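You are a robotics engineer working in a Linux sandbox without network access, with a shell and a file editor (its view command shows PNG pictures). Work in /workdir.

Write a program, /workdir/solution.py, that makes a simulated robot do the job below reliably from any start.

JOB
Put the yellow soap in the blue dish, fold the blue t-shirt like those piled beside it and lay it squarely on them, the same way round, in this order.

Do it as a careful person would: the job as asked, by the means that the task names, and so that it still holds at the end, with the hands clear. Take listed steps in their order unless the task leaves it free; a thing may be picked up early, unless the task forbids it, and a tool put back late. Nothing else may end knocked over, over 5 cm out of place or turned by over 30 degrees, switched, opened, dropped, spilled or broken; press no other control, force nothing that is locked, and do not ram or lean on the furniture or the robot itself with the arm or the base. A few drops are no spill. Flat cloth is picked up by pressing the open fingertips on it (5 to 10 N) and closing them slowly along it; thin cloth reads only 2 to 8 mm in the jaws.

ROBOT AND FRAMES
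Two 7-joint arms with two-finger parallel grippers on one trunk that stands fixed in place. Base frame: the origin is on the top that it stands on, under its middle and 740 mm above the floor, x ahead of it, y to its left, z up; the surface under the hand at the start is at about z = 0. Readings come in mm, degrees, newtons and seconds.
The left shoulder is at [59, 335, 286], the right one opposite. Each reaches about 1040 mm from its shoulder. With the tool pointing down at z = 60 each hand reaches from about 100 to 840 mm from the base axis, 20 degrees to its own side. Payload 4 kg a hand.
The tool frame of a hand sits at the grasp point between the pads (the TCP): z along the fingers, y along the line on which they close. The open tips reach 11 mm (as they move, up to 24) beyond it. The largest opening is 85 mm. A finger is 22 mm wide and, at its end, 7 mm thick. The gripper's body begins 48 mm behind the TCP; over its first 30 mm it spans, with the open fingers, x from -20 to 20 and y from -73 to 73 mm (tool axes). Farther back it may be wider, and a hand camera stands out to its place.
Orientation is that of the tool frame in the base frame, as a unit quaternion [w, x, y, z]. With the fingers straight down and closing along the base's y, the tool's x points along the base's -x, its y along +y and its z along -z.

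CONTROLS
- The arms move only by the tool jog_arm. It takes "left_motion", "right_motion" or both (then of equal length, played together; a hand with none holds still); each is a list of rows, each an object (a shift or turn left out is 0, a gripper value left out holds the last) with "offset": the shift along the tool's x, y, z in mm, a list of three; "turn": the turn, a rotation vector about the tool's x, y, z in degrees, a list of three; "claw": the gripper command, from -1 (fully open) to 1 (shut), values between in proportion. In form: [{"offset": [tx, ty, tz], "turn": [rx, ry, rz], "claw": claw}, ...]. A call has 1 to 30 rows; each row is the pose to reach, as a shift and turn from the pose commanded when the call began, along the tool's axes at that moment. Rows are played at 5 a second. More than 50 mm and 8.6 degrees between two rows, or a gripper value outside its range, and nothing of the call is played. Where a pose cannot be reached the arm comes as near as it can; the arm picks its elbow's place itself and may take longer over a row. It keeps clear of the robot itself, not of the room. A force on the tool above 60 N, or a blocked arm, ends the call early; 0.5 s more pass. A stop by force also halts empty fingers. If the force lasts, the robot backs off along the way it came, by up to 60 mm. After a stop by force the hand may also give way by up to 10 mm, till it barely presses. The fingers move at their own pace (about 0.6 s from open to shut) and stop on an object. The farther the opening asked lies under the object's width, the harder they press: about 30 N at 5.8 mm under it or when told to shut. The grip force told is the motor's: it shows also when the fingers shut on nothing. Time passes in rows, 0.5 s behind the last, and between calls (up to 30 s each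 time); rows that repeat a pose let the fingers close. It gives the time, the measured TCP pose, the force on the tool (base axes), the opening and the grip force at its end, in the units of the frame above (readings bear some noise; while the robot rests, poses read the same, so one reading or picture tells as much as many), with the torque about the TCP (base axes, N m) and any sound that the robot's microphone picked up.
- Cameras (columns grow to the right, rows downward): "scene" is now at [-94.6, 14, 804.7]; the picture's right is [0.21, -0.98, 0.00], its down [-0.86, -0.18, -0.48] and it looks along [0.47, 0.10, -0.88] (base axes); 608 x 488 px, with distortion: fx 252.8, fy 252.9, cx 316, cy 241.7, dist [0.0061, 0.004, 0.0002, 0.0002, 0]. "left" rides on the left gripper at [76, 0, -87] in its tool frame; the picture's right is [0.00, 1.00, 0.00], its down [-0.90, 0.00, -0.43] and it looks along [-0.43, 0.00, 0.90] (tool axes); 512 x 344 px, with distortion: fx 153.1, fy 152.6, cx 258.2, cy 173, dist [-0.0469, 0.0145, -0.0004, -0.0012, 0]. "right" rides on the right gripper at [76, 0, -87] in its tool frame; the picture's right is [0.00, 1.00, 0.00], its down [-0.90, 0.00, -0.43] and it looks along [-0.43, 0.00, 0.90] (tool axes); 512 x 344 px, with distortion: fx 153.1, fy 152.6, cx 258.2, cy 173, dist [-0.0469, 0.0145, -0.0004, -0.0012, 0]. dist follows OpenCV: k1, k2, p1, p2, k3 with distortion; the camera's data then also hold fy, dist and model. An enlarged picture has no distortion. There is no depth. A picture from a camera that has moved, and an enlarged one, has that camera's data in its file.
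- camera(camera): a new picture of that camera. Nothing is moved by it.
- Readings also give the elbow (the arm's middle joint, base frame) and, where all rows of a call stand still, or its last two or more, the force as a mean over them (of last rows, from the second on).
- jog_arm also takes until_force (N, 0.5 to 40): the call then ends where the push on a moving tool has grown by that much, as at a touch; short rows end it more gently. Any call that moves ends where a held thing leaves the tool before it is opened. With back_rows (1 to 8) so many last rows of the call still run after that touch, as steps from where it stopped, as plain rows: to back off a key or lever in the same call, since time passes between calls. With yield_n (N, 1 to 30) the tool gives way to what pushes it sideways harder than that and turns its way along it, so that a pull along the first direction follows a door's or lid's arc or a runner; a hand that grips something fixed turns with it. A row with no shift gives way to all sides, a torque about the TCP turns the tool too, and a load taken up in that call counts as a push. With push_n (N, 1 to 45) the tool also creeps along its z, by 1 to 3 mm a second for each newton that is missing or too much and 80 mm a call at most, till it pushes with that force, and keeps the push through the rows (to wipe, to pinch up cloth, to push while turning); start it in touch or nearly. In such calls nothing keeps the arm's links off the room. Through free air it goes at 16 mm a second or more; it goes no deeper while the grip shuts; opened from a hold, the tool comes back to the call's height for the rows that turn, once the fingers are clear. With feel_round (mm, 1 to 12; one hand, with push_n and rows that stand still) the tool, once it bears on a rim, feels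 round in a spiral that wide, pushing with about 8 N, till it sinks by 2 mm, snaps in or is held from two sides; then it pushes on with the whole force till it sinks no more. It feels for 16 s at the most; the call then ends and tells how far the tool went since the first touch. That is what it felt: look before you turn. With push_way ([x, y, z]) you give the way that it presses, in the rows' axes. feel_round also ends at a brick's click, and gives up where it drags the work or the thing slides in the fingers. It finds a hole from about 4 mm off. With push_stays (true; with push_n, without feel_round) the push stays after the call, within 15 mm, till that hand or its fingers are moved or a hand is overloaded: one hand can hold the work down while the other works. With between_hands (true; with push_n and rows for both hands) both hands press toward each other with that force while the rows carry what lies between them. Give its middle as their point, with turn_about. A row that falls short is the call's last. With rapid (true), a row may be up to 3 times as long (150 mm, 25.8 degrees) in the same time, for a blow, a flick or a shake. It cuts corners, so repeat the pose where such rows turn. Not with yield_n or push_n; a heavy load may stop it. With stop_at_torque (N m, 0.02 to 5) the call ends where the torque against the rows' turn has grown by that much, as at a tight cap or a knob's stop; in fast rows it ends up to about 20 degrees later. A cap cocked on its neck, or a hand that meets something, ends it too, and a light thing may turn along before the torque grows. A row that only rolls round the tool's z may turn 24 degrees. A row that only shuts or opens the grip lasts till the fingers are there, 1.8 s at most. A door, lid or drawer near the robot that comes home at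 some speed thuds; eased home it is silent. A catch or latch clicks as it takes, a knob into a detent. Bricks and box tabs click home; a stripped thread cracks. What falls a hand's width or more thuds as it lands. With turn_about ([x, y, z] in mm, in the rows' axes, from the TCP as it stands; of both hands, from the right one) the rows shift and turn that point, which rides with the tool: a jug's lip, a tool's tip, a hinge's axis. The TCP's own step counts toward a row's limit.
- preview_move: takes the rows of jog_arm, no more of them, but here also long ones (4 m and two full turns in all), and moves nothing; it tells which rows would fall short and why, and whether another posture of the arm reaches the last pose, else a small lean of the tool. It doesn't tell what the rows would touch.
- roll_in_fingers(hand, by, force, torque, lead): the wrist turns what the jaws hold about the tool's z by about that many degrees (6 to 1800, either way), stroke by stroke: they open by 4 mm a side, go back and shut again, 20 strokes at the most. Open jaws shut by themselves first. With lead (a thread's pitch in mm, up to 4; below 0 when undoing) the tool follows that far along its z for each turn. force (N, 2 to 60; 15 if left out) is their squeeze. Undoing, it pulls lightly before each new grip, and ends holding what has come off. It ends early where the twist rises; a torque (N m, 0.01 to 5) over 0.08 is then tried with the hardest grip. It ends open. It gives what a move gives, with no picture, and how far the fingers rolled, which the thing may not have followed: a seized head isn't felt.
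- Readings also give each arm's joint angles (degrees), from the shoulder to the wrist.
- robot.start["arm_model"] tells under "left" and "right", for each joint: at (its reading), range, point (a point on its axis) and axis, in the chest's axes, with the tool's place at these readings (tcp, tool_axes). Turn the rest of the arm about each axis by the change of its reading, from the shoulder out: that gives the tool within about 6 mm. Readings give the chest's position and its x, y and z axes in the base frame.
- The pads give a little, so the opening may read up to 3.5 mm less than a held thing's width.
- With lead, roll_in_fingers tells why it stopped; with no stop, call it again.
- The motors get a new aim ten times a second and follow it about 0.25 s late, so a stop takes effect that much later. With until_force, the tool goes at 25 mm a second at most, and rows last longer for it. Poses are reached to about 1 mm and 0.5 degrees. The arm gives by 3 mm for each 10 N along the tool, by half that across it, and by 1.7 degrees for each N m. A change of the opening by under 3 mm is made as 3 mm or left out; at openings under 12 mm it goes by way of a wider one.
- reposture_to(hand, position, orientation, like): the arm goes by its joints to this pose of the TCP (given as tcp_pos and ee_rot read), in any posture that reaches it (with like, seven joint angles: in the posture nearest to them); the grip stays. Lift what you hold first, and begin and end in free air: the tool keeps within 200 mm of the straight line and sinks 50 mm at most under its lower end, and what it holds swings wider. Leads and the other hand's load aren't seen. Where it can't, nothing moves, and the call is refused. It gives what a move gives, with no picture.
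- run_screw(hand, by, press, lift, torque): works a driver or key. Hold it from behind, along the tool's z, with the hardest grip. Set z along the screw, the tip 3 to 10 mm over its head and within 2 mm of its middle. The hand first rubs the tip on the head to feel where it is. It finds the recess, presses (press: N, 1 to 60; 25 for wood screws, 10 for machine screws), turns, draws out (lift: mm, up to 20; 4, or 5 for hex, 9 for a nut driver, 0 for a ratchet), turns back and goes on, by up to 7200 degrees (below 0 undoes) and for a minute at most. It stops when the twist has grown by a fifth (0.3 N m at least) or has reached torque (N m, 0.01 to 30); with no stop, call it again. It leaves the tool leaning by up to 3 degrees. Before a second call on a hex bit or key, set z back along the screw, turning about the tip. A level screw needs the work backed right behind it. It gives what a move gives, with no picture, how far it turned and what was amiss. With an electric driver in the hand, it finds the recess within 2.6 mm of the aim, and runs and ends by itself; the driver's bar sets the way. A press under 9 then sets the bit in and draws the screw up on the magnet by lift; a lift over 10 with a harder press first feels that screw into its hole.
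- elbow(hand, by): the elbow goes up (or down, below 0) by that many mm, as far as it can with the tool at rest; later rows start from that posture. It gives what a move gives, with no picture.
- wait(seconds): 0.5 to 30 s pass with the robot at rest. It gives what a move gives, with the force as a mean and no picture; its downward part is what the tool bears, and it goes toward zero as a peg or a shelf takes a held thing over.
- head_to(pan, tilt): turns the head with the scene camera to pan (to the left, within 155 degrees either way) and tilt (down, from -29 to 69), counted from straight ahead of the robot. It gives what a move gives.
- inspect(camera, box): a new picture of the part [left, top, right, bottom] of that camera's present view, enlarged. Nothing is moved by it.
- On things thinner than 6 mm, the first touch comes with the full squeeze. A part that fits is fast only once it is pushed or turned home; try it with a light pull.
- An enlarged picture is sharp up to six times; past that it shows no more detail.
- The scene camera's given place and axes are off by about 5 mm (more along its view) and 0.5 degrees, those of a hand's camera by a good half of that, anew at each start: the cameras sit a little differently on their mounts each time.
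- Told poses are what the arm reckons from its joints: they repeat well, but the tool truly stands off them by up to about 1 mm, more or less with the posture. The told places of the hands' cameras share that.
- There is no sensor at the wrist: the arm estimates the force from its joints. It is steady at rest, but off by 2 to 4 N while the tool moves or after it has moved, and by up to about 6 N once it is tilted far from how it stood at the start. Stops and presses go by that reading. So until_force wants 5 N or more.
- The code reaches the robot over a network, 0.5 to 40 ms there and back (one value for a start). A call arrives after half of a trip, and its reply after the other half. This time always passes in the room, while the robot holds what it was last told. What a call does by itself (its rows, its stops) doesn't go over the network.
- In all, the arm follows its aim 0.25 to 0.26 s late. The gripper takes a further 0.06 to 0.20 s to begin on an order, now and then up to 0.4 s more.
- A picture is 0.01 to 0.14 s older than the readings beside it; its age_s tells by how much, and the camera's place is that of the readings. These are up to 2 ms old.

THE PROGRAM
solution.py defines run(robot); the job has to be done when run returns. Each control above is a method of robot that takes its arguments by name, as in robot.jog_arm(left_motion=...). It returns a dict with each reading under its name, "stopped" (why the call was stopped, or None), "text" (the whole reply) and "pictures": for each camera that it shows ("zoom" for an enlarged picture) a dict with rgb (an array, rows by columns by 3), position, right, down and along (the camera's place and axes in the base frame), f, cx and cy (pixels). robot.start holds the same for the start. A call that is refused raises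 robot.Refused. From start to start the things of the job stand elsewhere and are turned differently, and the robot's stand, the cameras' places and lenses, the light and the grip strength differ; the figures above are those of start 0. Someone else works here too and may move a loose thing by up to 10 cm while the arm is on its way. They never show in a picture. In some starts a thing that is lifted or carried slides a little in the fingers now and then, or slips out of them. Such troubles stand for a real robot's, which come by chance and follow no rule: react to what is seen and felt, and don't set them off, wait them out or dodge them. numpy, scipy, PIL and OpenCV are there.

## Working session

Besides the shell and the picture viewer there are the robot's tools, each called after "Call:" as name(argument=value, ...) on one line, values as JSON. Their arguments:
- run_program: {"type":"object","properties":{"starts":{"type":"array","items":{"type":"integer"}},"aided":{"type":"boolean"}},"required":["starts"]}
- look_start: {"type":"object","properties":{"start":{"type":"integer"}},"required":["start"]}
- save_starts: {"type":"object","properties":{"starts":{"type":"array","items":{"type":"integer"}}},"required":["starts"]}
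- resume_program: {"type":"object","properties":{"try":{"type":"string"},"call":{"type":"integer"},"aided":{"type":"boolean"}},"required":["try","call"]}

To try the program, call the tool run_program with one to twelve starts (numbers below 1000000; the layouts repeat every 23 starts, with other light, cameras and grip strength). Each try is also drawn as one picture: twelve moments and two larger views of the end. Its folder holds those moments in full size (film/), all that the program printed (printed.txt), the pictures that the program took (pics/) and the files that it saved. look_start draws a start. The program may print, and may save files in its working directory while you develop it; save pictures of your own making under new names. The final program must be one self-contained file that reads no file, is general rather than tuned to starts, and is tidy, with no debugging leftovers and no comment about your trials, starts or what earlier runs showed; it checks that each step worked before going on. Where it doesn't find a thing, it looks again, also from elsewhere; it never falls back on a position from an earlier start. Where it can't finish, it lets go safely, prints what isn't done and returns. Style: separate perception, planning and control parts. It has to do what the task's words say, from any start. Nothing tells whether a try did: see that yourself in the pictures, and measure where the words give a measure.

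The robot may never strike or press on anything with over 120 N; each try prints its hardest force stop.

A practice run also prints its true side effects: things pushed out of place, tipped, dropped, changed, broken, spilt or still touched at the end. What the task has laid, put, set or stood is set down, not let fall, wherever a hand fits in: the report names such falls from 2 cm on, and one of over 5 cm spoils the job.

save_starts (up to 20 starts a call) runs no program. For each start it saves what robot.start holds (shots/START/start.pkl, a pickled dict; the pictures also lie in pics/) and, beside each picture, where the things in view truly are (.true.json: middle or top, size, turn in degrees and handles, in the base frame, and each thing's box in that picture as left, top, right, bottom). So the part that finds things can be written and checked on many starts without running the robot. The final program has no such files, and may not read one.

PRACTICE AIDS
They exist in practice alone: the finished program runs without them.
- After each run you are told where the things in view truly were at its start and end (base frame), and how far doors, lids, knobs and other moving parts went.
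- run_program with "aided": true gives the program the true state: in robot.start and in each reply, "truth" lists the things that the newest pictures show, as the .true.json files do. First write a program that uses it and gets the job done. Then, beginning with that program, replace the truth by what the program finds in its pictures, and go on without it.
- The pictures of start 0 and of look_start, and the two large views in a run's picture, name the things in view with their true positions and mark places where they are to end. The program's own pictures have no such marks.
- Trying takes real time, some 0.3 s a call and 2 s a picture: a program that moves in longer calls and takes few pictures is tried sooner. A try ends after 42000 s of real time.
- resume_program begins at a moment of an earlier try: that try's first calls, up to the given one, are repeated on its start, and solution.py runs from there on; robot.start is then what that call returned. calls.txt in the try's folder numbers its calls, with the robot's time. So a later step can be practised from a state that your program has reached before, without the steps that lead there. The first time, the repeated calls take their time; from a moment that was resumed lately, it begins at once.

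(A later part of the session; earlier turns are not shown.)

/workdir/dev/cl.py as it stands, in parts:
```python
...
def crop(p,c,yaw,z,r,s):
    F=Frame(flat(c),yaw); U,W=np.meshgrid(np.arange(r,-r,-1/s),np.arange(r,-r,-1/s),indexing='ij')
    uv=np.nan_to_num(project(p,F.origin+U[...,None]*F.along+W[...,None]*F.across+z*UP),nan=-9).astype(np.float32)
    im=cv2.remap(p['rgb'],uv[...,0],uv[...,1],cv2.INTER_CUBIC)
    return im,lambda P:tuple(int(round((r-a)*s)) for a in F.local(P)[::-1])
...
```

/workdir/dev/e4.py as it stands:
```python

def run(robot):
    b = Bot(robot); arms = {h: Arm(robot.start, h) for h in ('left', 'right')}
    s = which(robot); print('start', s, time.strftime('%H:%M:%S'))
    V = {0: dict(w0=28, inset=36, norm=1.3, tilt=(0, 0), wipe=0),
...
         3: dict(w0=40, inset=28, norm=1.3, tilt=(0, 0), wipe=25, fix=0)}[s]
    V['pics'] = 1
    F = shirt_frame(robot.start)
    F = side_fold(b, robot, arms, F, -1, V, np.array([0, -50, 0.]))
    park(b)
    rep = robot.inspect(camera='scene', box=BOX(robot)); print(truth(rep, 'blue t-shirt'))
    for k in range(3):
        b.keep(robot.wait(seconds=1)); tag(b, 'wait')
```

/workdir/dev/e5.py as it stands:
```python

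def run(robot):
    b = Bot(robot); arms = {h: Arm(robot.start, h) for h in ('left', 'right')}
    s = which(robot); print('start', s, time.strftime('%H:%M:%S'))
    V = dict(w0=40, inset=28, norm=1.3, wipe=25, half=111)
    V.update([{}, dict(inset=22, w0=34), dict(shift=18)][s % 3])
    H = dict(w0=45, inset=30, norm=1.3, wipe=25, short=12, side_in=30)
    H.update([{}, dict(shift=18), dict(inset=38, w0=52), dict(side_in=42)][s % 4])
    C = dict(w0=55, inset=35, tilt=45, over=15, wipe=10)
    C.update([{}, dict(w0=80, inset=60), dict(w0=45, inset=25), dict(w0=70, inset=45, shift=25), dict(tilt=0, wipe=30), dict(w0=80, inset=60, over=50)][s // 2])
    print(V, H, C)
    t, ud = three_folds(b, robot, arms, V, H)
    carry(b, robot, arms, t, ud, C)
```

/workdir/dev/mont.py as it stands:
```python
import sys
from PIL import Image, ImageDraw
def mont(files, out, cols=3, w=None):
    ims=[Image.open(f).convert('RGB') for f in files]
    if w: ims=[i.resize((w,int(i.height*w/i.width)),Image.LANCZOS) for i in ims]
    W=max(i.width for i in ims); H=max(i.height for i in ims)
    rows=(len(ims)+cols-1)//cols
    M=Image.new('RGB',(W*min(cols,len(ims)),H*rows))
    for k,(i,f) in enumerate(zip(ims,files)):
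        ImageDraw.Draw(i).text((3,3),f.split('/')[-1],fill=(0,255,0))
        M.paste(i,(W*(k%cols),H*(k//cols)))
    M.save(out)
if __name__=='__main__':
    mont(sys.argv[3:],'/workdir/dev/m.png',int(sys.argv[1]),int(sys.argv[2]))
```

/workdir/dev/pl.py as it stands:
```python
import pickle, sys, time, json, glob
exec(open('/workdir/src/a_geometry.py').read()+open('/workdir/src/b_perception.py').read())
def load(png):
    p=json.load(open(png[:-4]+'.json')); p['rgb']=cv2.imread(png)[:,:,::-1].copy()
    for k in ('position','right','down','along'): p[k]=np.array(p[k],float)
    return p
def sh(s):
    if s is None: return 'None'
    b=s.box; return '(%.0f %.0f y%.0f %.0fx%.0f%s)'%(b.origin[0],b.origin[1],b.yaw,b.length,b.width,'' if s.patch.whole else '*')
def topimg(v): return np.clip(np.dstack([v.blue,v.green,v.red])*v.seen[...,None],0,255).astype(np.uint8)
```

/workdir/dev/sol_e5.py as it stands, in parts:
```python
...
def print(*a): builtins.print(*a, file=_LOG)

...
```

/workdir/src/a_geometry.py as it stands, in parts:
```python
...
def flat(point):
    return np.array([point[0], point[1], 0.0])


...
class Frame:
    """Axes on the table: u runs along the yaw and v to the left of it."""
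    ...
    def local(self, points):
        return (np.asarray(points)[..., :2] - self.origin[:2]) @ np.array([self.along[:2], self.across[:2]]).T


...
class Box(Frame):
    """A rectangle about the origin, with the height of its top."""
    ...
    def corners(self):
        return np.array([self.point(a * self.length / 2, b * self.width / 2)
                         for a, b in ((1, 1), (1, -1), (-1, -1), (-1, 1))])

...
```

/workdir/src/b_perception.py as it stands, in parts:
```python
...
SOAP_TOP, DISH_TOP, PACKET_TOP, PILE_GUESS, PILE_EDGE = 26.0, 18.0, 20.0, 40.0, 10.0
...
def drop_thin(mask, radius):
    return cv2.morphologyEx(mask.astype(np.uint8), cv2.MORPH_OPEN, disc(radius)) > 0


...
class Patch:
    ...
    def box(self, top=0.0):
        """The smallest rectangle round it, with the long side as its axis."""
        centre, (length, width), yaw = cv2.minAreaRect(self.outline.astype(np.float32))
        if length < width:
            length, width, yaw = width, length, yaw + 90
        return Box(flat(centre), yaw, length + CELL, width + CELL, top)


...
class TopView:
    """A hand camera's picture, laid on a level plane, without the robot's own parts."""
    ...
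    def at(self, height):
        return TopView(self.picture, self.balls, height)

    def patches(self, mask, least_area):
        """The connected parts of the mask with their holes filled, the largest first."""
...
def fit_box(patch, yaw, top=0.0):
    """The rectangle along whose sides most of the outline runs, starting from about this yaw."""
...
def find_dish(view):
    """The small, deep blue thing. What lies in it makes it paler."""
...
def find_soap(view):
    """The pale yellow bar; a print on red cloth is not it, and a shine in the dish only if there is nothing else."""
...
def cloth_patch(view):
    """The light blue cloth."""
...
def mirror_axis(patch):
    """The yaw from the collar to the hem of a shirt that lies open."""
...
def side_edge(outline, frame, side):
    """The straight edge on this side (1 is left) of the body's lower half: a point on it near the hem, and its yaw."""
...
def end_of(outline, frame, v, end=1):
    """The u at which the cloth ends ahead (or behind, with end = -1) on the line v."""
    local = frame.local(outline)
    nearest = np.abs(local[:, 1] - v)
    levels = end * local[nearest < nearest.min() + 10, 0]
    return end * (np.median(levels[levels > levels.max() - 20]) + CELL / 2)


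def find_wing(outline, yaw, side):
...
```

```bash
cd /workdir; for s in 5 9; do echo == $s; grep -n "" runs/012_start$s/log.txt | tail -42 | grep -v " rep " | cut -c1-170 | head -34; done; cd runs; python3 ../dev/mont.py 4 450 012_start5/v_lay{0,1,2,3}.png 012_start9/v_lay{0,1,2,3}.png
```

```text
== 5
62:64 jog t=158.3 real=1532 L[540, 124, 29] F[-2, -1, -1] w=52.0 g=0.0 R[551, -40, 29] F[0, 0, 0] w=52.4 g=0.1 
63:65 jog t=161.9 real=1796 L[521, 121, 28] F[3, 0, 7] w=6.0 g=7.3 R[529, -41, 28] F[1, 0, 7] w=6.0 g=7.7 push_n 
64:66 jog t=166.6 real=2038 L[168, 102, 47] F[2, 0, -1] w=4.4 g=21.0 R[180, -63, 47] F[0, 1, 1] w=6.0 g=7.5 
65:67 jog t=168.8 real=2156 L[138, 99, 134] F[0, -1, -3] w=40.4 g=0.0 R[148, -65, 134] F[-1, 2, 0] w=40.0 g=0.1 
66:68 jog t=174.4 real=2175 L[393, 430, 232] F[0, -2, -1] w=85.2 g=0.1 
68:70 jog t=183.8 real=2197 R[391, -431, 234] F[0, 1, 0] w=85.2 g=0.1 
70:72 jog t=192.6 real=2219 R[194, 22, 304] F[-1, 0, 0] w=85.2 g=0.1 
72:SEEN blue t-shirt [223, 23] [0, 262, 242] truth {'centre': [237, 23, 11], 'corners': [[110, 120, 3], [122, -90, 7], [354, -82, 12], [329, 141, 8]], 'top_z': 47, 'own_c
73:75 jog t=196.5 real=2231 R[226, 22, 131] F[-1, 0, 0] w=85.2 g=0.2 
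74:76 jog t=198.0 real=2247 R[226, 23, 31] F[-1, -1, 0] w=85.2 g=0.1 
75:77 jog t=201.9 real=2485 R[226, 24, 18] F[-3, 0, 5] w=85.6 g=0.2 push_n 
76:78 jog t=205.9 real=2806 R[436, 98, 17] F[-2, -1, 6] w=85.2 g=0.1 push_n 
77:79 jog t=207.0 real=2871 R[436, 99, 118] F[0, 1, 0] w=85.2 g=0.1 
78:80 jog t=213.6 real=2890 R[392, 101, 305] F[-1, 1, 1] w=85.2 g=0.1 
79:SEEN blue t-shirt [432, 103] [0, 298, 296] truth {'centre': [432, 103, 10], 'corners': [[292, 53, 9], [478, -50, 11], [589, 135, 7], [388, 253, 11]], 'top_z': 39, 'own
80:82 jog t=216.4 real=2901 L[219, 509, 294] F[3, -1, -2] w=85.2 g=0.1 
82:84 jog t=225.8 real=2930 R[390, -431, 234] F[0, 0, 1] w=85.2 g=0.0 
84:SEEN pile [249, 544] [31, 234, 211] truth {'centre': [248, 542, 31], 'size': [215, 244, 21], 'yaw': 122, 'tilt': 0, 'foot_top_z': [21, 41]}
85:87 jog t=232.9 real=2954 L[354, 184, 132] F[0, 0, -1] w=54.4 g=0.0 
87:89 jog t=239.8 real=2974 R[296, 41, 135] F[1, 0, 1] w=54.4 g=0.1 
89:91 jog t=245.8 real=3012 L[354, 184, 31] F[-1, 0, 0] w=54.4 g=0.5 R[296, 42, 34] F[0, 0, 2] w=54.4 g=0.1 
90:92 jog t=249.3 real=3243 L[378, 180, 30] F[-4, 0, 7] w=6.8 g=6.5 R[320, 44, 28] F[-3, 0, 7] w=7.2 g=8.3 push_n 
91:93 jog t=251.8 real=3374 L[440, 172, 291] F[-1, -1, -4] w=4.8 g=2.3 R[382, 26, 290] F[1, 1, -1] w=6.8 g=7.6 
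92:95 jog t=256.9 real=3583 L[106, 540, 294] F[0, 0, -2] w=3.6 g=21.0 R[182, 408, 292] F[0, 1, 0] w=6.0 g=6.0 
93:97 jog t=259.2 real=3694 L[200, 597, 180] F[-1, 0, -1] w=3.6 g=21.2 R[274, 459, 179] F[-1, 0, 0] w=6.0 g=5.5 
94:99 jog t=261.0 real=3778 L[294, 653, 79] F[-1, -2, -1] w=3.6 g=20.7 R[358, 509, 81] F[0, -1, -1] w=4.4 g=20.1 
95:101 jog t=263.2 real=3847 L[320, 668, 165] F[-1, 1, -3] w=40.4 g=0.0 R[380, 524, 166] F[1, -1, 0] w=40.4 g=0.2 
96:102 jog t=268.2 real=3860 R[624, 3, 196] F[0, 0, 1] w=85.2 g=0.1 
97:103 jog t=272.3 real=3872 R[393, -431, 236] F[-1, 0, 1] w=85.2 g=0.1 
99:105 jog t=279.4 real=3893 L[219, 509, 295] F[0, 0, -2] w=85.2 g=0.1 
101:SEEN blue t-shirt [245, 536] [0, 272, 274] truth {'centre': [219, 548, 58], 'corners': [[114, 600, 31], [186, 398, 48], [376, 538, 55], [167, 680, 7]], 'top_z': 103, 
102:108 jog t=288.6 real=3920 L[391, 431, 233] F[-1, 0, -3] w=85.2 g=0.1 
== 9
59:61 jog t=151.4 real=2013 L[547, 101, 128] F[-1, 3, -1] w=52.4 g=0.1 
61:63 jog t=155.0 real=2039 L[549, 102, 29] F[0, 1, 1] w=52.4 g=0.1 R[558, -26, 30] F[0, -2, 1] w=52.4 g=0.3 
62:64 jog t=158.5 real=2238 L[527, 100, 28] F[1, 2, 8] w=5.3 g=4.4 R[535, -26, 29] F[3, 0, 6] w=4.9 g=25.3 push_n 
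63:65 jog t=163.2 real=2484 L[175, 88, 47] F[0, 0, 2] w=4.9 g=3.4 R[180, -43, 46] F[0, 0, 0] w=4.9 g=25.7 
64:66 jog t=165.4 real=2591 L[142, 85, 134] F[-1, 1, 0] w=39.9 g=0.1 R[147, -41, 134] F[1, 1, 0] w=40.3 g=0.1 
65:67 jog t=171.8 real=2610 L[391, 430, 234] F[-1, 0, 0] w=85.1 g=0.1 
67:69 jog t=180.0 real=2635 R[195, 25, 304] F[0, 0, 0] w=85.1 g=0.1 
69:SEEN blue t-shirt [232, 17] [0, 268, 202] truth {'centre': [246, 14, 12], 'corners': [[105, 77, 4], [116, -85, 3], [364, -75, 9], [352, 108, 17]], 'top_z': 38, 'own_co
70:72 jog t=184.7 real=2651 R[237, 17, 131] F[2, -1, 0] w=85.1 g=0.0 
71:73 jog t=186.2 real=2686 R[238, 17, 31] F[0, -2, -1] w=85.1 g=0.4 
72:74 jog t=192.6 real=3159 R[440, 100, 20] F[-1, -2, 11] w=87.0 g=3.4 push_n 
73:75 jog t=193.7 real=3222 R[440, 98, 108] F[0, -1, 0] w=85.1 g=0.1 stopped in row 3 (right hand): the held thing left the tool; the commanded pose is now the measured o
74:76 jog t=200.2 real=3244 R[395, 99, 305] F[1, 0, 0] w=85.1 g=0.1 
76:SEEN blue t-shirt [454, 104] [0, 268, 208] truth {'centre': [433, 102, 12], 'corners': [[319, 20, 15], [568, 24, 4], [573, 184, 4], [326, 203, 9]], 'top_z': 37, 'own_c
77:79 jog t=204.2 real=3258 L[217, 481, 294] F[0, 1, 1] w=85.1 g=0.2 
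79:81 jog t=213.8 real=3290 R[391, -431, 235] F[0, 0, 0] w=85.1 g=0.1 
81:SEEN pile [250, 514] [-4, 232, 209] truth {'centre': [249, 512, 31], 'size': [215, 244, 21], 'yaw': 86, 'tilt': 0, 'foot_top_z': [21, 41]}
82:84 jog t=221.7 real=3321 L[337, 173, 130] F[-1, 2, 0] w=54.3 g=0.0 
84:86 jog t=228.1 real=3345 R[328, 41, 134] F[1, -1, 0] w=54.0 g=0.0 
86:88 jog t=234.1 real=3393 L[338, 172, 32] F[0, 2, 2] w=54.3 g=0.0 R[329, 40, 34] F[0, -2, 0] w=54.0 g=0.5 
87:89 jog t=237.6 real=3638 L[362, 170, 32] F[-4, 1, 8] w=8.0 g=21.8 R[353, 44, 33] F[-2, -1, 7] w=8.7 g=15.7 push_n 
88:90 jog t=240.3 real=3788 L[430, 166, 321] F[0, -1, -2] w=8.0 g=22.5 R[423, 30, 316] F[0, 2, 0] w=7.6 g=11.7 
89:92 jog t=245.5 real=4030 L[116, 584, 324] F[0, 0, 1] w=8.0 g=22.2 R[124, 451, 312] F[0, 0, -2] w=7.2 g=10.6 
90:94 jog t=248.1 real=4138 L[233, 575, 195] F[-2, 0, 2] w=8.0 g=21.7 R[223, 443, 196] F[1, -1, -2] w=6.8 g=9.9 
91:96 jog t=249.9 real=4206 L[350, 569, 84] F[-2, -2, 3] w=8.0 g=22.5 R[338, 435, 87] F[-2, 2, 0] w=7.2 g=10.3 
92:98 jog t=252.0 real=4252 L[380, 565, 168] F[-1, 1, -2] w=39.9 g=0.0 R[371, 431, 169] F[0, -1, 0] w=39.9 g=0.1 
93:99 jog t=256.4 real=4262 R[586, 1, 195] F[0, -1, 0] w=84.7 g=0.1 
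94:100 jog t=260.1 real=4270 R[393, -431, 234] F[1, 0, 0] w=84.7 g=0.0 
96:102 jog t=266.7 real=4286 L[217, 483, 297] F[-1, 2, 1] w=85.1 g=0.0 
98:SEEN blue t-shirt [252, 516] [0, 278, 218] truth {'centre': [261, 512, 54], 'corners': [[109, 452, 47], [363, 412, 52], [388, 589, 59], [137, 627, 47]], 'top_z': 74, '
99:105 jog t=276.3 real=4311 L[391, 431, 232] F[-2, 2, 0] w=85.1 g=0.0 
```

View /workdir/dev/m.png

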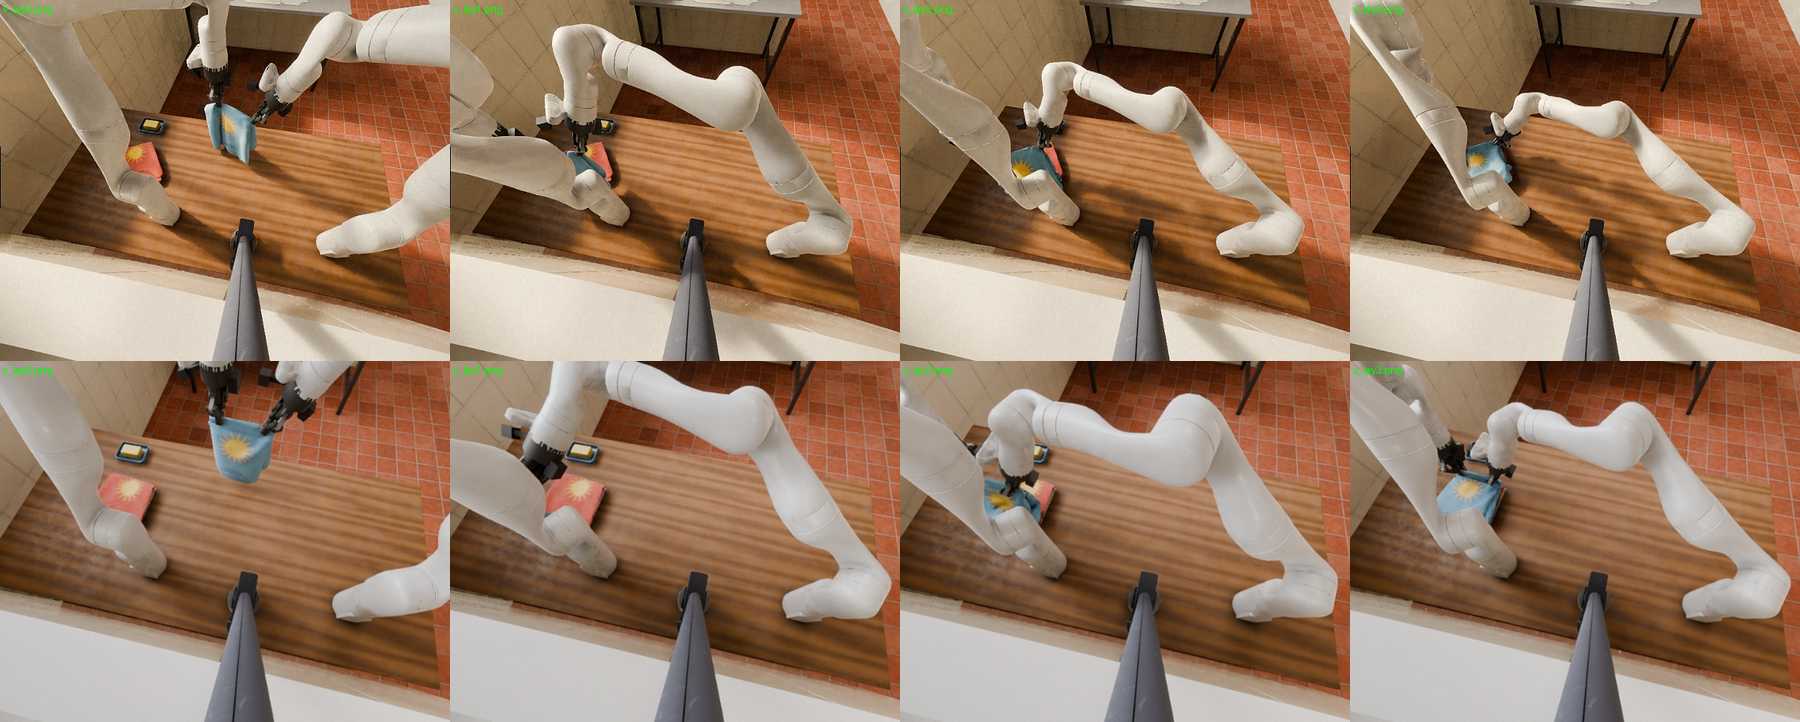

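```bash
cd /workdir/runs; python3 ../dev/mont.py 3 512 012_start6/pics/{051,057,059,061,065,091}_left.png; cd ../dev; python3 - <<'E'
exec(open('pl.py').read())
for f in sorted(glob.glob('../runs/012_start6/pics/*_left.png'))[8:]:
    p=load(f); v=TopView(p,[],SOAP_TOP); 
    pale = (v.greenness > -0.19) & (v.blueness < 0.02) & (v.green > np.median(v.green[v.seen]))
    print(f[-12:], p['position'], sh(find_soap(v)), sh(find_dish(v.at(18))),[(q.box().origin[:2].round().tolist(), round(q.box().length), round(q.box().width), q.area, q.whole) for q in v.patches(drop_thin(pale,10),500)][:3])
E
```

```text
044_left.png [517.4 337.4 174.7] (503 333 y8 77x47) (496 544 y90 92x92*) [([503.0, 334.0], 76, 45, np.float64(3032.0), True)]
051_left.png [497.4 567.4 155.7] None (496 570 y90 120x92*) [([323.0, 503.0], 66, 30, np.float64(1532.0), False), ([500.0, 509.0], 48, 30, np.float64(1272.0), True)]
057_left.png [512.3 581.1 227.5] (497 509 y90 78x52) (496 593 y90 122x94) [([497.0, 512.0], 76, 52, np.float64(3352.0), True)]
059_left.png [520.6 335.2 225.7] None (496 591 y90 134x92*) [([494.0, 541.0], 130, 56, np.float64(5388.0), True)]
061_left.png [522.6 340.7 225.3] None (496 591 y90 134x92*) [([494.0, 543.0], 130, 56, np.float64(5520.0), True)]
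065_left.png [376.1 488.7 499.1] (504 522 y90 96x50) (496 594 y90 120x94*) [([506.0, 521.0], 90, 46, np.float64(3368.0), True), ([-144.0, 900.0], 145, 37, np.float64(3428.0), False), ([335.0, 491.0], 57, 57, np.float64(2584.0), True)]
069_left.png [521.2 530.3 225.7] None (496 593 y90 124x92) [([497.0, 518.0], 90, 58, np.float64(3808.0), True)]
086_left.png [195.1 679.7 498.9] (516 511 y85 76x53) (497 592 y91 126x100) [([-235.0, 766.0], 586, 258, np.float64(120192.0), False), ([516.0, 514.0], 77, 45, np.float64(2636.0), True), ([339.0, 487.0], 58, 56, np.float64(2504.0), True)]
091_left.png [532.5 519.6 226.1] None (496 595 y90 124x92) [([496.0, 518.0], 86, 56, np.float64(3700.0), True)]
094_left.png [468.7 221.3 500.2] None (496 598 y90 116x92) [([495.0, 548.0], 144, 66, np.float64(7024.0), True), ([64.0, -301.0], 112, 74, np.float64(6432.0), False), ([332.0, 494.0], 56, 54, np.float64(2420.0), True)]
```

View /workdir/dev/m.png

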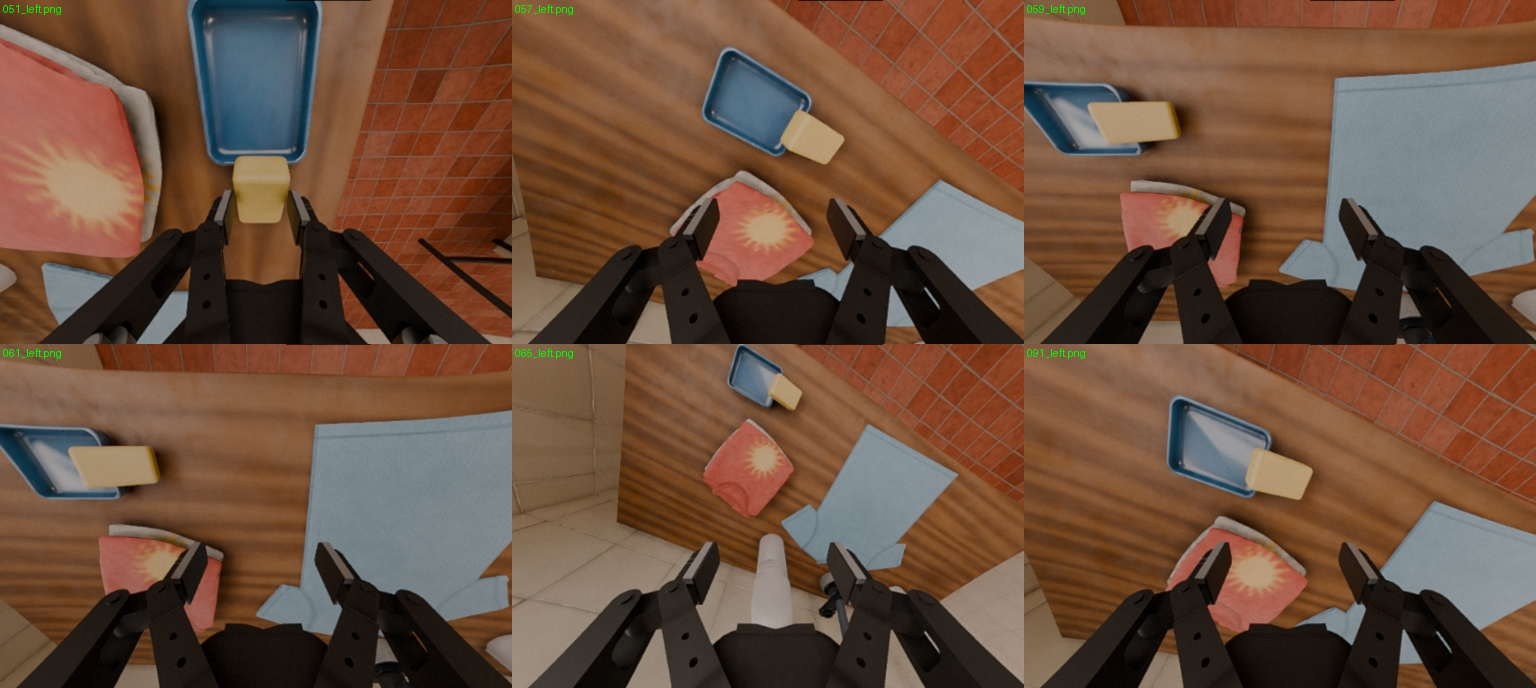

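```bash
cd /workdir; python3 dev/cl.py 012 6 300 300 2,3 0 1 2 3 4 5 7 8 9 10 11; for s in 0 1 2 3 4 5 7 8 9 10 11; do echo "$s: $(grep push_n runs/012_start$s/log.txt | sed 's/F\[[^]]*\]//g; s/.*real=[0-9]* //; s/g=[0-9.]*//g; s/push_n//' | head -3 | tr -s ' ' | tr '\n' '|')"; done
```

```text
0: L[219, -183, 26] w=3.6 R[554, -69, 27] w=4.3 |L[531, 198, 26] w=4.3 R[182, 266, 27] w=3.2 |L[524, 103, 29] w=4.0 R[532, -42, 29] w=7.2 |
1: L[220, -182, 26] w=2.4 R[554, -68, 26] w=4.8 |L[538, 192, 25] w=3.2 R[191, 265, 26] w=3.2 |L[528, 110, 28] w=7.6 R[534, -45, 28] w=4.4 |
2: L[219, -186, 26] w=1.7 R[554, -73, 26] w=3.5 |L[535, 196, 26] w=4.9 R[182, 270, 26] w=4.1 |L[522, 86, 29] w=4.1 R[534, -29, 29] w=5.2 |
3: L[220, -185, 26] w=3.6 R[559, -72, 26] w=4.8 |L[541, 195, 26] w=4.4 R[188, 264, 26] w=2.4 |L[531, 101, 28] w=4.4 R[540, -44, 28] w=4.4 |
4: L[221, -184, 27] w=4.1 R[557, -73, 27] w=3.7 |L[540, 196, 26] w=3.1 R[186, 268, 27] w=3.7 |L[531, 111, 28] w=4.8 R[538, -43, 28] w=4.1 |
5: L[219, -180, 26] w=4.4 R[549, -67, 26] w=3.2 |L[530, 196, 26] w=2.4 R[180, 268, 26] w=3.6 |L[521, 121, 28] w=6.0 R[529, -41, 28] w=6.0 |
7: L[540, 147, 26] w=4.6 R[180, 215, 26] w=3.0 |L[226, -244, 26] w=2.7 R[563, -131, 26] w=4.6 |L[531, 108, 28] w=4.6 R[544, -50, 28] w=4.9 |
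8: L[221, -177, 26] w=5.3 R[555, -68, 26] w=4.3 |L[539, 192, 26] w=4.3 R[187, 267, 26] w=2.4 |L[526, 100, 28] w=4.1 R[535, -39, 28] w=3.6 |
9: L[219, -179, 26] w=2.3 R[557, -68, 26] w=2.7 |L[536, 193, 26] w=4.6 R[186, 263, 26] w=1.9 |L[527, 100, 28] w=5.3 R[535, -26, 29] w=4.9 |
10: L[221, -182, 27] w=2.3 R[556, -70, 26] w=4.0 |L[542, 194, 27] w=2.1 R[189, 270, 26] w=3.6 |L[526, 112, 29] w=5.7 R[535, -34, 29] w=4.8 |
11: L[217, -182, 27] w=2.0 R[558, -69, 26] w=2.8 |L[541, 189, 26] w=4.4 R[191, 265, 26] w=3.6 |L[531, 110, 29] w=6.0 R[541, -28, 28] w=4.8 |
```

View /workdir/dev/m.png

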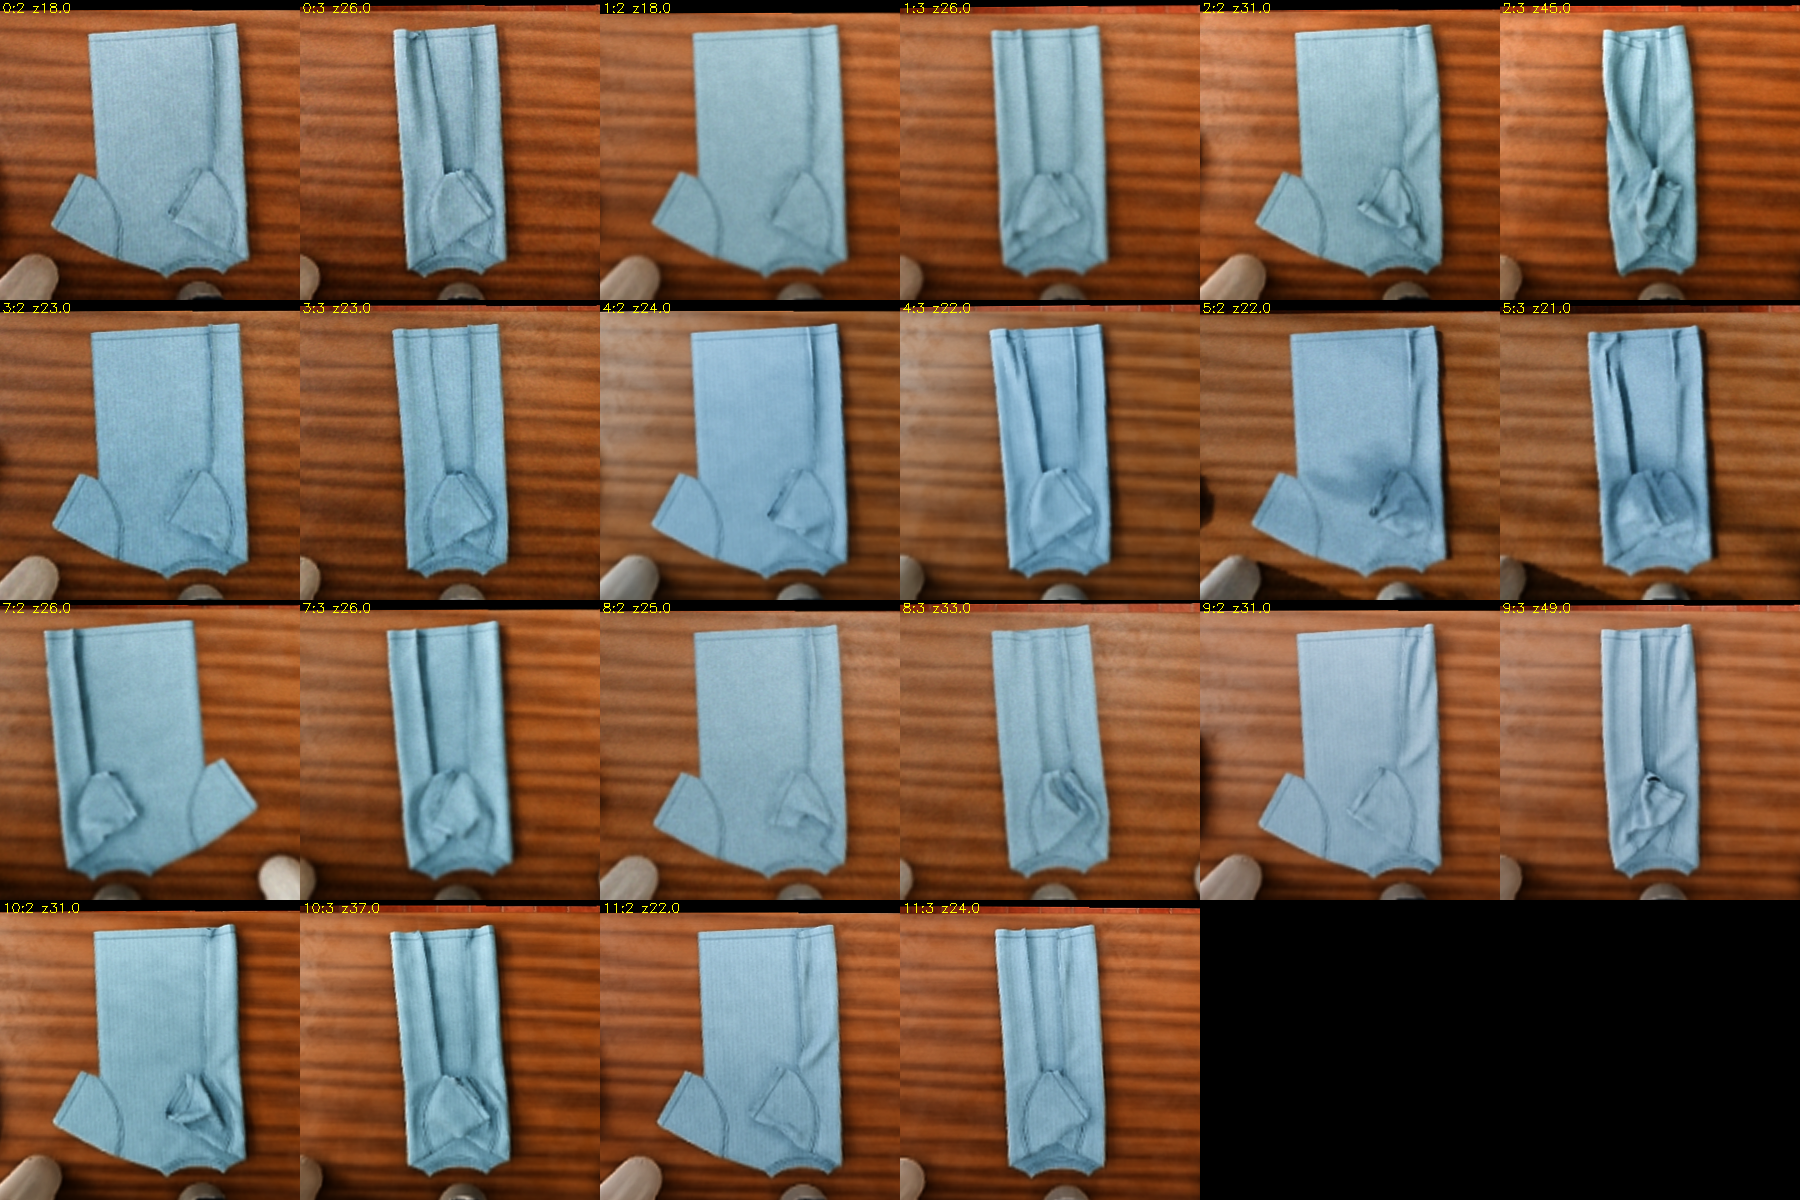

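```bash
cd /workdir; cat > dev/st.py <<'E'
import sys, pickle, glob
exec(open('/workdir/src/a_geometry.py').read()+open('/workdir/src/b_perception.py').read())
r=lambda x: np.round(x).astype(int).tolist()
def L(run,s,k):
    D=pickle.load(open(f'/workdir/runs/{run}_start{s}/cloth{k}.pkl','rb')); v=TopView(D['picture'],D['balls'],D['height']); return cloth_patch(v),D['truth']['blue t-shirt'],v,D['truth']
def widths(p,F,fr=(.06,.25,.5,.75,.86)):
    l=F.local(p.outline); a,b=l[:,0].min(),l[:,0].max(); o=[]
    for f in fr:
        m=np.abs(l[:,0]-(b-f*(b-a)))<6; o.append(l[m,1].max()-l[m,1].min()+2)
    return o
if __name__=='__main__':
  for s in sys.argv[2:]:
    p,t,_,_=L(sys.argv[1],s,1); c=np.array(t['own_corners'])*[1,1,0]; yaw=mirror_axis(p); o=[s]
    first=1 if s=='7' else -1
    for k,side in ((1,first),(2,-first)):
        p,t,_,_=L(sys.argv[1],s,k); c=np.array(t['own_corners'])*[1,1,0]; w=find_wing(p.outline,4,side); h,q=(0,3) if side==1 else (1,2)
        o+=['err out hem/cuff',r([(w.hem_corner-c[h])@w.outward,(w.cuff_corner-c[q])@w.outward])]
        p2,t2,_,_=L(sys.argv[1],s,k+1); c2=np.array(t2['own_corners']); F=Frame(np.array(t2['neck']),4)
        o+=['land v',r(side*F.local(c2[[h,q]])[:,1]),'z',r(c2[[h,q],2])]
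    b=fit_box(p2,4); print(*o,'W',r(widths(p2,b)),'yaw',round(b.yaw,1))
E
python3 dev/st.py 012 0 1 2 3 4 5 7 8 9 10 11; cat runs/012_start2/printed.txt | head; python3 - <<'E'
import pickle
for s in range(12):
    d=pickle.load(open(f'/workdir/shots/{s}/start.pkl','rb')); print(s,[k for k in d if 'left' not in k and 'right' not in k] if s==0 else '',end='')
E
for s in 0 2 9 3; do echo; echo == $s; grep -A2 push_n runs/012_start$s/log.txt | head -7 | cut -c1-140; done
```

```text
0 err out hem/cuff [-1, 7] land v [60, -39] z [17, 13] err out hem/cuff [0, 9] land v [21, -83] z [8, 13] W [210, 209, 207, 207, 205] yaw 3.1
1 err out hem/cuff [-2, 6] land v [60, -41] z [17, 16] err out hem/cuff [0, 9] land v [31, -57] z [18, 14] W [219, 217, 217, 217, 215] yaw 2.2
2 err out hem/cuff [3, 9] land v [44, -61] z [12, 31] err out hem/cuff [-3, 8] land v [-22, -70] z [8, 9] W [168, 180, 182, 180, 172] yaw 2.6
3 err out hem/cuff [4, 11] land v [57, -51] z [18, 7] err out hem/cuff [0, 9] land v [18, -76] z [8, 13] W [215, 209, 205, 207, 209] yaw 3.0
4 err out hem/cuff [3, 7] land v [55, -41] z [17, 13] err out hem/cuff [0, 11] land v [46, -71] z [11, 14] W [228, 224, 217, 213, 209] yaw 3.5
5 err out hem/cuff [-4, 4] land v [65, -40] z [16, 10] err out hem/cuff [1, 10] land v [47, -38] z [15, 12] W [229, 229, 225, 223, 223] yaw 3.5
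7 err out hem/cuff [4, 15] land v [57, -36] z [18, 10] err out hem/cuff [2, 8] land v [39, -61] z [17, 12] W [227, 229, 220, 220, 219] yaw 4.5
8 err out hem/cuff [-3, 1] land v [52, -40] z [9, 11] err out hem/cuff [5, 15] land v [17, -62] z [10, 20] W [199, 204, 203, 208, 206] yaw 5.1
9 err out hem/cuff [-1, 3] land v [36, -93] z [18, 16] err out hem/cuff [3, 13] land v [6, -53] z [16, 29] W [185, 190, 193, 184, 182] yaw 2.3
10 err out hem/cuff [0, 7] land v [54, -39] z [15, 27] err out hem/cuff [0, 11] land v [45, -65] z [18, 15] W [211, 211, 205, 213, 211] yaw 4.4
11 err out hem/cuff [-1, 7] land v [23, -87] z [17, 15] err out hem/cuff [2, 12] land v [36, -63] z [17, 11] W [202, 201, 201, 201, 199] yaw 3.1
0 ['stopped', 'text', 'clock', 'chest position', 'chest axes', 'head pan, tilt', 'pictures', 'arm_model']1 2 3 4 5 6 7 8 9 10 11 
== 0
45 jog t=102.2 real=557 L[219, -183, 26] F[2, 0, 5] w=3.6 g=9.8 R[554, -69, 27] F[-1, -1, 8] w=4.3 g=5.6 push_n 
46 jog t=105.8 real=782 L[197, 32, 33] F[0, -1, 0] w=3.6 g=9.4 R[545, -34, 32] F[-2, 0, 3] w=4.3 g=6.1 
47 jog t=107.9 real=858 L[196, 65, 121] F[0, 1, 0] w=40.0 g=0.1 R[543, 0, 121] F[0, 2, 0] w=40.0 g=0.2 
--
56 jog t=133.2 real=1122 L[531, 198, 26] F[0, 3, 8] w=4.3 g=8.4 R[182, 266, 27] F[-1, 4, 5] w=3.2 g=5.8 push_n 
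57 jog t=136.6 real=1346 L[533, 107, 32] F[2, 1, 0] w=4.3 g=9.0 R[195, -1, 34] F[-2, 3, 2] w=3.2 g=6.1 
58 jog t=138.8 real=1513 L[537, 74, 122] F[2, 0, 0] w=40.3 g=0.0 R[197, -34, 121] F[0, 0, 0] w=40.3 g=0.1 

== 2
40 jog t=90.0 real=485 L[219, -186, 26] F[1, -3, 6] w=1.7 g=32.4 R[554, -73, 26] F[-1, -4, 8] w=3.5 g=7.3 push_n 
41 jog t=93.5 real=710 L[197, 34, 33] F[-2, -2, 0] w=1.7 g=32.3 R[545, -32, 33] F[-1, 0, 2] w=3.5 g=7.3 
42 jog t=95.7 real=805 L[196, 65, 122] F[-1, -2, -1] w=39.7 g=0.1 R[544, 1, 122] F[-2, 0, 0] w=39.7 g=0.1 
--
51 jog t=120.6 real=1117 L[535, 196, 26] F[0, 0, 8] w=4.9 g=6.9 R[182, 270, 26] F[2, 2, 6] w=4.1 g=5.8 push_n 
52 jog t=123.9 real=1363 L[537, 104, 31] F[1, -3, -1] w=4.3 g=6.0 R[192, -3, 34] F[-2, 1, 2] w=3.5 g=5.1 
53 jog t=126.0 real=1534 L[541, 70, 122] F[1, -1, -1] w=40.3 g=0.1 R[195, -38, 121] F[0, -2, 0] w=39.7 g=0.2 

== 9
40 jog t=90.7 real=509 L[219, -179, 26] F[0, 0, 8] w=2.3 g=25.9 R[557, -68, 26] F[-2, -3, 8] w=2.7 g=26.0 push_n 
41 jog t=94.2 real=739 L[198, 36, 35] F[-1, 0, 2] w=2.3 g=26.0 R[548, -33, 31] F[0, 0, 2] w=2.7 g=25.8 
42 jog t=96.5 real=844 L[198, 67, 122] F[-1, 2, 0] w=40.3 g=0.1 R[549, 1, 122] F[0, 0, 0] w=39.9 g=0.0 
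--
52 jog t=124.0 real=1149 L[536, 193, 26] F[-1, 4, 9] w=4.6 g=4.6 R[186, 263, 26] F[0, 0, 7] w=1.9 g=25.8 push_n 
53 jog t=127.5 real=1399 L[539, 100, 33] F[-2, 2, 2] w=4.6 g=4.7 R[200, -14, 34] F[0, 0, -1] w=1.5 g=25.6 
54 jog t=129.7 real=1563 L[543, 66, 122] F[-3, 1, 0] w=40.3 g=0.0 R[203, -47, 121] F[0, -1, 1] w=39.5 g=0.1 

== 3
42 jog t=93.7 real=533 L[220, -185, 26] F[1, -1, 6] w=3.6 g=5.7 R[559, -72, 26] F[2, -1, 6] w=4.8 g=6.5 push_n 
43 jog t=97.2 real=749 L[197, 38, 34] F[0, -2, 2] w=4.0 g=5.7 R[551, -31, 34] F[1, 0, 3] w=4.8 g=7.0 
44 jog t=99.3 real=834 L[198, 72, 121] F[1, 1, -1] w=39.6 g=0.2 R[549, 6, 121] F[0, 2, 0] w=40.0 g=0.1 
--
53 jog t=124.5 real=1093 L[541, 195, 26] F[0, 3, 9] w=4.4 g=8.2 R[188, 264, 26] F[2, 3, 6] w=2.4 g=39.3 push_n 
54 jog t=127.8 real=1307 L[544, 97, 33] F[0, 2, 2] w=4.8 g=8.4 R[199, -10, 35] F[0, 2, 4] w=2.4 g=39.1 
55 jog t=129.9 real=1428 L[546, 63, 122] F[-1, 0, 0] w=40.8 g=0.0 R[201, -44, 120] F[1, 2, 0] w=40.4 g=0.1 
```

```bash
cd /workdir; cat > dev/st2.py <<'E'
exec(open('/workdir/dev/st.py').read().split("if __name__")[0])
def creases(run,s):
    first=1 if s=='7' else -1
    p0,t0,_,_=L(run,s,1); p1,t1,_,_=L(run,s,2); p2,t2,_,_=L(run,s,3)
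    def W(p,F,us):
        l=F.local(p.outline); h=np.percentile(l[:,0],97); return np.array([np.ptp(l[np.abs(l[:,0]-(h-u))<8,1]) for u in us])
    F0=side_edge(p0.outline,Frame(np.zeros(3),4),-first); w0=W(p0,F0,[30,130,230]).mean()
    F1=side_edge(p1.outline,Frame(np.zeros(3),4),-first); l=F1.local(p1.outline); h=np.percentile(l[:,0],97); us=[30,150,300,430]
    c1=np.array([(first*l[np.abs(l[:,0]-(h-u))<8,1]).max() for u in us])-w0/2
    w=W(p2,fit_box(p2,4),us)+2
    return c1,w-c1,w,(t1['top_z'],t2['top_z'])
if __name__=='__main__':
  for s in sys.argv[2:]:
    try: c=creases(sys.argv[1],s); print(s,'first',r(c[0]),'second',r(c[1]),'W',r(c[2]),'top',c[3])
    except Exception as e: print(s,repr(e))
E
python3 dev/st2.py 012 0 1 2 3 4 5 7 8 9 10 11; python3 - <<'E'
exec(open('/workdir/dev/st.py').read().split("if __name__")[0])
for s in '0 1 2 3 4 5 7 8 9 10 11'.split():
    p3,t3,_,_=L('012',s,3); p,t,_,_=L('012',s,4); b3=fit_box(p3,4); F=Frame(np.array(t['neck']),b3.yaw); l=F.local(p.outline); c=F.local(np.array(t['own_corners']))
    mid=(l[:,1].max()+l[:,1].min())/2; e=[end_of(p.outline,F,mid+v) for v in (70,-70)]
    side=lambda u:[l[np.abs(l[:,0]-u)<6,1].max(),l[np.abs(l[:,0]-u)<6,1].min()]
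    print(s,'fold u L,R',r(e),'tips',r(l[:,0].min()),'sides at 10',r(side(10)),'at 50',r(side(50)),'at 200',r(side(200)),'hem corners',r(c[:2]))
E
grep -n "dict(" dev/e5.py dev/e4.py | head -20; python3 - <<'E'
import sys; sys.path.insert(0,'/workdir/dev')
exec(open('/workdir/dev/pl.py').read()); from cl import crop
ims=[]
for s in (9,11,4):
    D=pickle.load(open(f'/workdir/runs/012_start{s}/cloth1.pkl','rb')); pi=D['truth']['folded red t-shirt']
    f=sorted(glob.glob(f'/workdir/runs/012_start{s}/pics/*_left.png'))[2]
    im,px=crop(load(f),pi['centre'],pi['yaw']-90,35,150,1.6)
    for q in Box(flat(pi['centre']),pi['yaw']-90,244,215).corners(): cv2.drawMarker(im,px(q),(0,255,0),cv2.MARKER_CROSS,9)
    ims.append(im)
cv2.imwrite('/workdir/dev/m.png',np.hstack(ims)[:,:,::-1])
E
```

```text
0 first [117, 118, 115, 114] second [93, 91, 92, 92] W [210, 209, 207, 206] top (18.0, 26.0)
1 first [111, 112, 112, 110] second [108, 106, 105, 106] W [219, 218, 217, 216] top (18.0, 26.0)
2 first [95, 104, 99, 94] second [75, 73, 80, 78] W [170, 176, 179, 172] top (31.0, 45.0)
3 first [115, 114, 110, 109] second [100, 95, 94, 99] W [215, 209, 204, 209] top (23.0, 23.0)
4 first [115, 115, 115, 110] second [113, 106, 98, 99] W [228, 221, 213, 209] top (24.0, 22.0)
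5 first [114, 111, 109, 110] second [115, 114, 112, 112] W [229, 225, 221, 223] top (22.0, 21.0)
7 first [115, 115, 111, 111] second [113, 110, 109, 108] W [228, 226, 220, 219] top (26.0, 26.0)
8 first [107, 106, 104, 102] second [93, 98, 100, 103] W [200, 203, 205, 205] top (25.0, 33.0)
9 first [93, 93, 87, 81] second [93, 98, 103, 101] W [186, 191, 190, 182] top (31.0, 49.0)
10 first [104, 103, 102, 106] second [107, 106, 105, 105] W [211, 209, 207, 212] top (31.0, 37.0)
11 first [92, 93, 91, 89] second [112, 108, 108, 110] W [204, 201, 199, 199] top (22.0, 24.0)
0 fold u L,R [245, 244] tips -11 sides at 10 [91, -107] at 50 [99, -111] at 200 [97, -112] hem corners [[28, 36], [21, -64]]
1 fold u L,R [242, 248] tips -11 sides at 10 [106, -102] at 50 [115, -108] at 200 [115, -106] hem corners [[23, 55], [23, -51]]
2 fold u L,R [246, 255] tips -12 sides at 10 [66, -90] at 50 [74, -94] at 200 [90, -97] hem corners [[54, -8], [45, -35]]
3 fold u L,R [256, 257] tips -9 sides at 10 [93, -103] at 50 [95, -113] at 200 [98, -113] hem corners [[44, 26], [38, -58]]
4 fold u L,R [253, 254] tips -9 sides at 10 [90, -108] at 50 [92, -128] at 200 [95, -129] hem corners [[27, 36], [35, -71]]
5 fold u L,R [238, 243] tips -11 sides at 10 [107, -107] at 50 [113, -112] at 200 [117, -109] hem corners [[19, 59], [21, -60]]
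7 fold u L,R [258, 260] tips -10 sides at 10 [105, -101] at 50 [117, -110] at 200 [121, -106] hem corners [[32, 61], [31, -43]]
8 fold u L,R [248, 254] tips -10 sides at 10 [94, -97] at 50 [97, -105] at 200 [103, -103] hem corners [[29, 18], [30, -46]]
9 fold u L,R [252, 254] tips -11 sides at 10 [92, -77] at 50 [120, -78] at 200 [116, -78] hem corners [[36, 42], [31, -3]]
10 fold u L,R [252, 256] tips -8 sides at 10 [98, -101] at 50 [103, -108] at 200 [107, -101] hem corners [[32, 43], [39, -47]]
11 fold u L,R [248, 252] tips -9 sides at 10 [95, -88] at 50 [103, -106] at 200 [103, -100] hem corners [[23, 34], [38, -48]]
dev/e5.py:5:    V = dict(w0=40, inset=28, norm=1.3, wipe=25, half=111)
dev/e5.py:6:    V.update([{}, dict(inset=22, w0=34), dict(shift=18)][s % 3])
dev/e5.py:7:    H = dict(w0=45, inset=30, norm=1.3, wipe=25, short=12, side_in=30)
dev/e5.py:8:    H.update([{}, dict(shift=18), dict(inset=38, w0=52), dict(side_in=42)][s % 4])
dev/e5.py:9:    C = dict(w0=55, inset=35, tilt=45, over=15, wipe=10)
dev/e5.py:10:    C.update([{}, dict(w0=80, inset=60), dict(w0=45, inset=25), dict(w0=70, inset=45, shift=25), dict(tilt=0, wipe=30), dict(w0=80, inset=60, over=50)][s // 2])
dev/e4.py:5:    V = {0: dict(w0=28, inset=36, norm=1.3, tilt=(0, 0), wipe=0),
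dev/e4.py:6:         1: dict(w0=28, inset=36, norm=1.3, tilt=(35, 0), wipe=25),
dev/e4.py:7:         2: dict(w0=40, inset=28, norm=1.3, tilt=(35, 0), wipe=25, tilt0=6),
dev/e4.py:8:         3: dict(w0=40, inset=28, norm=1.3, tilt=(0, 0), wipe=25, fix=0)}[s]
```

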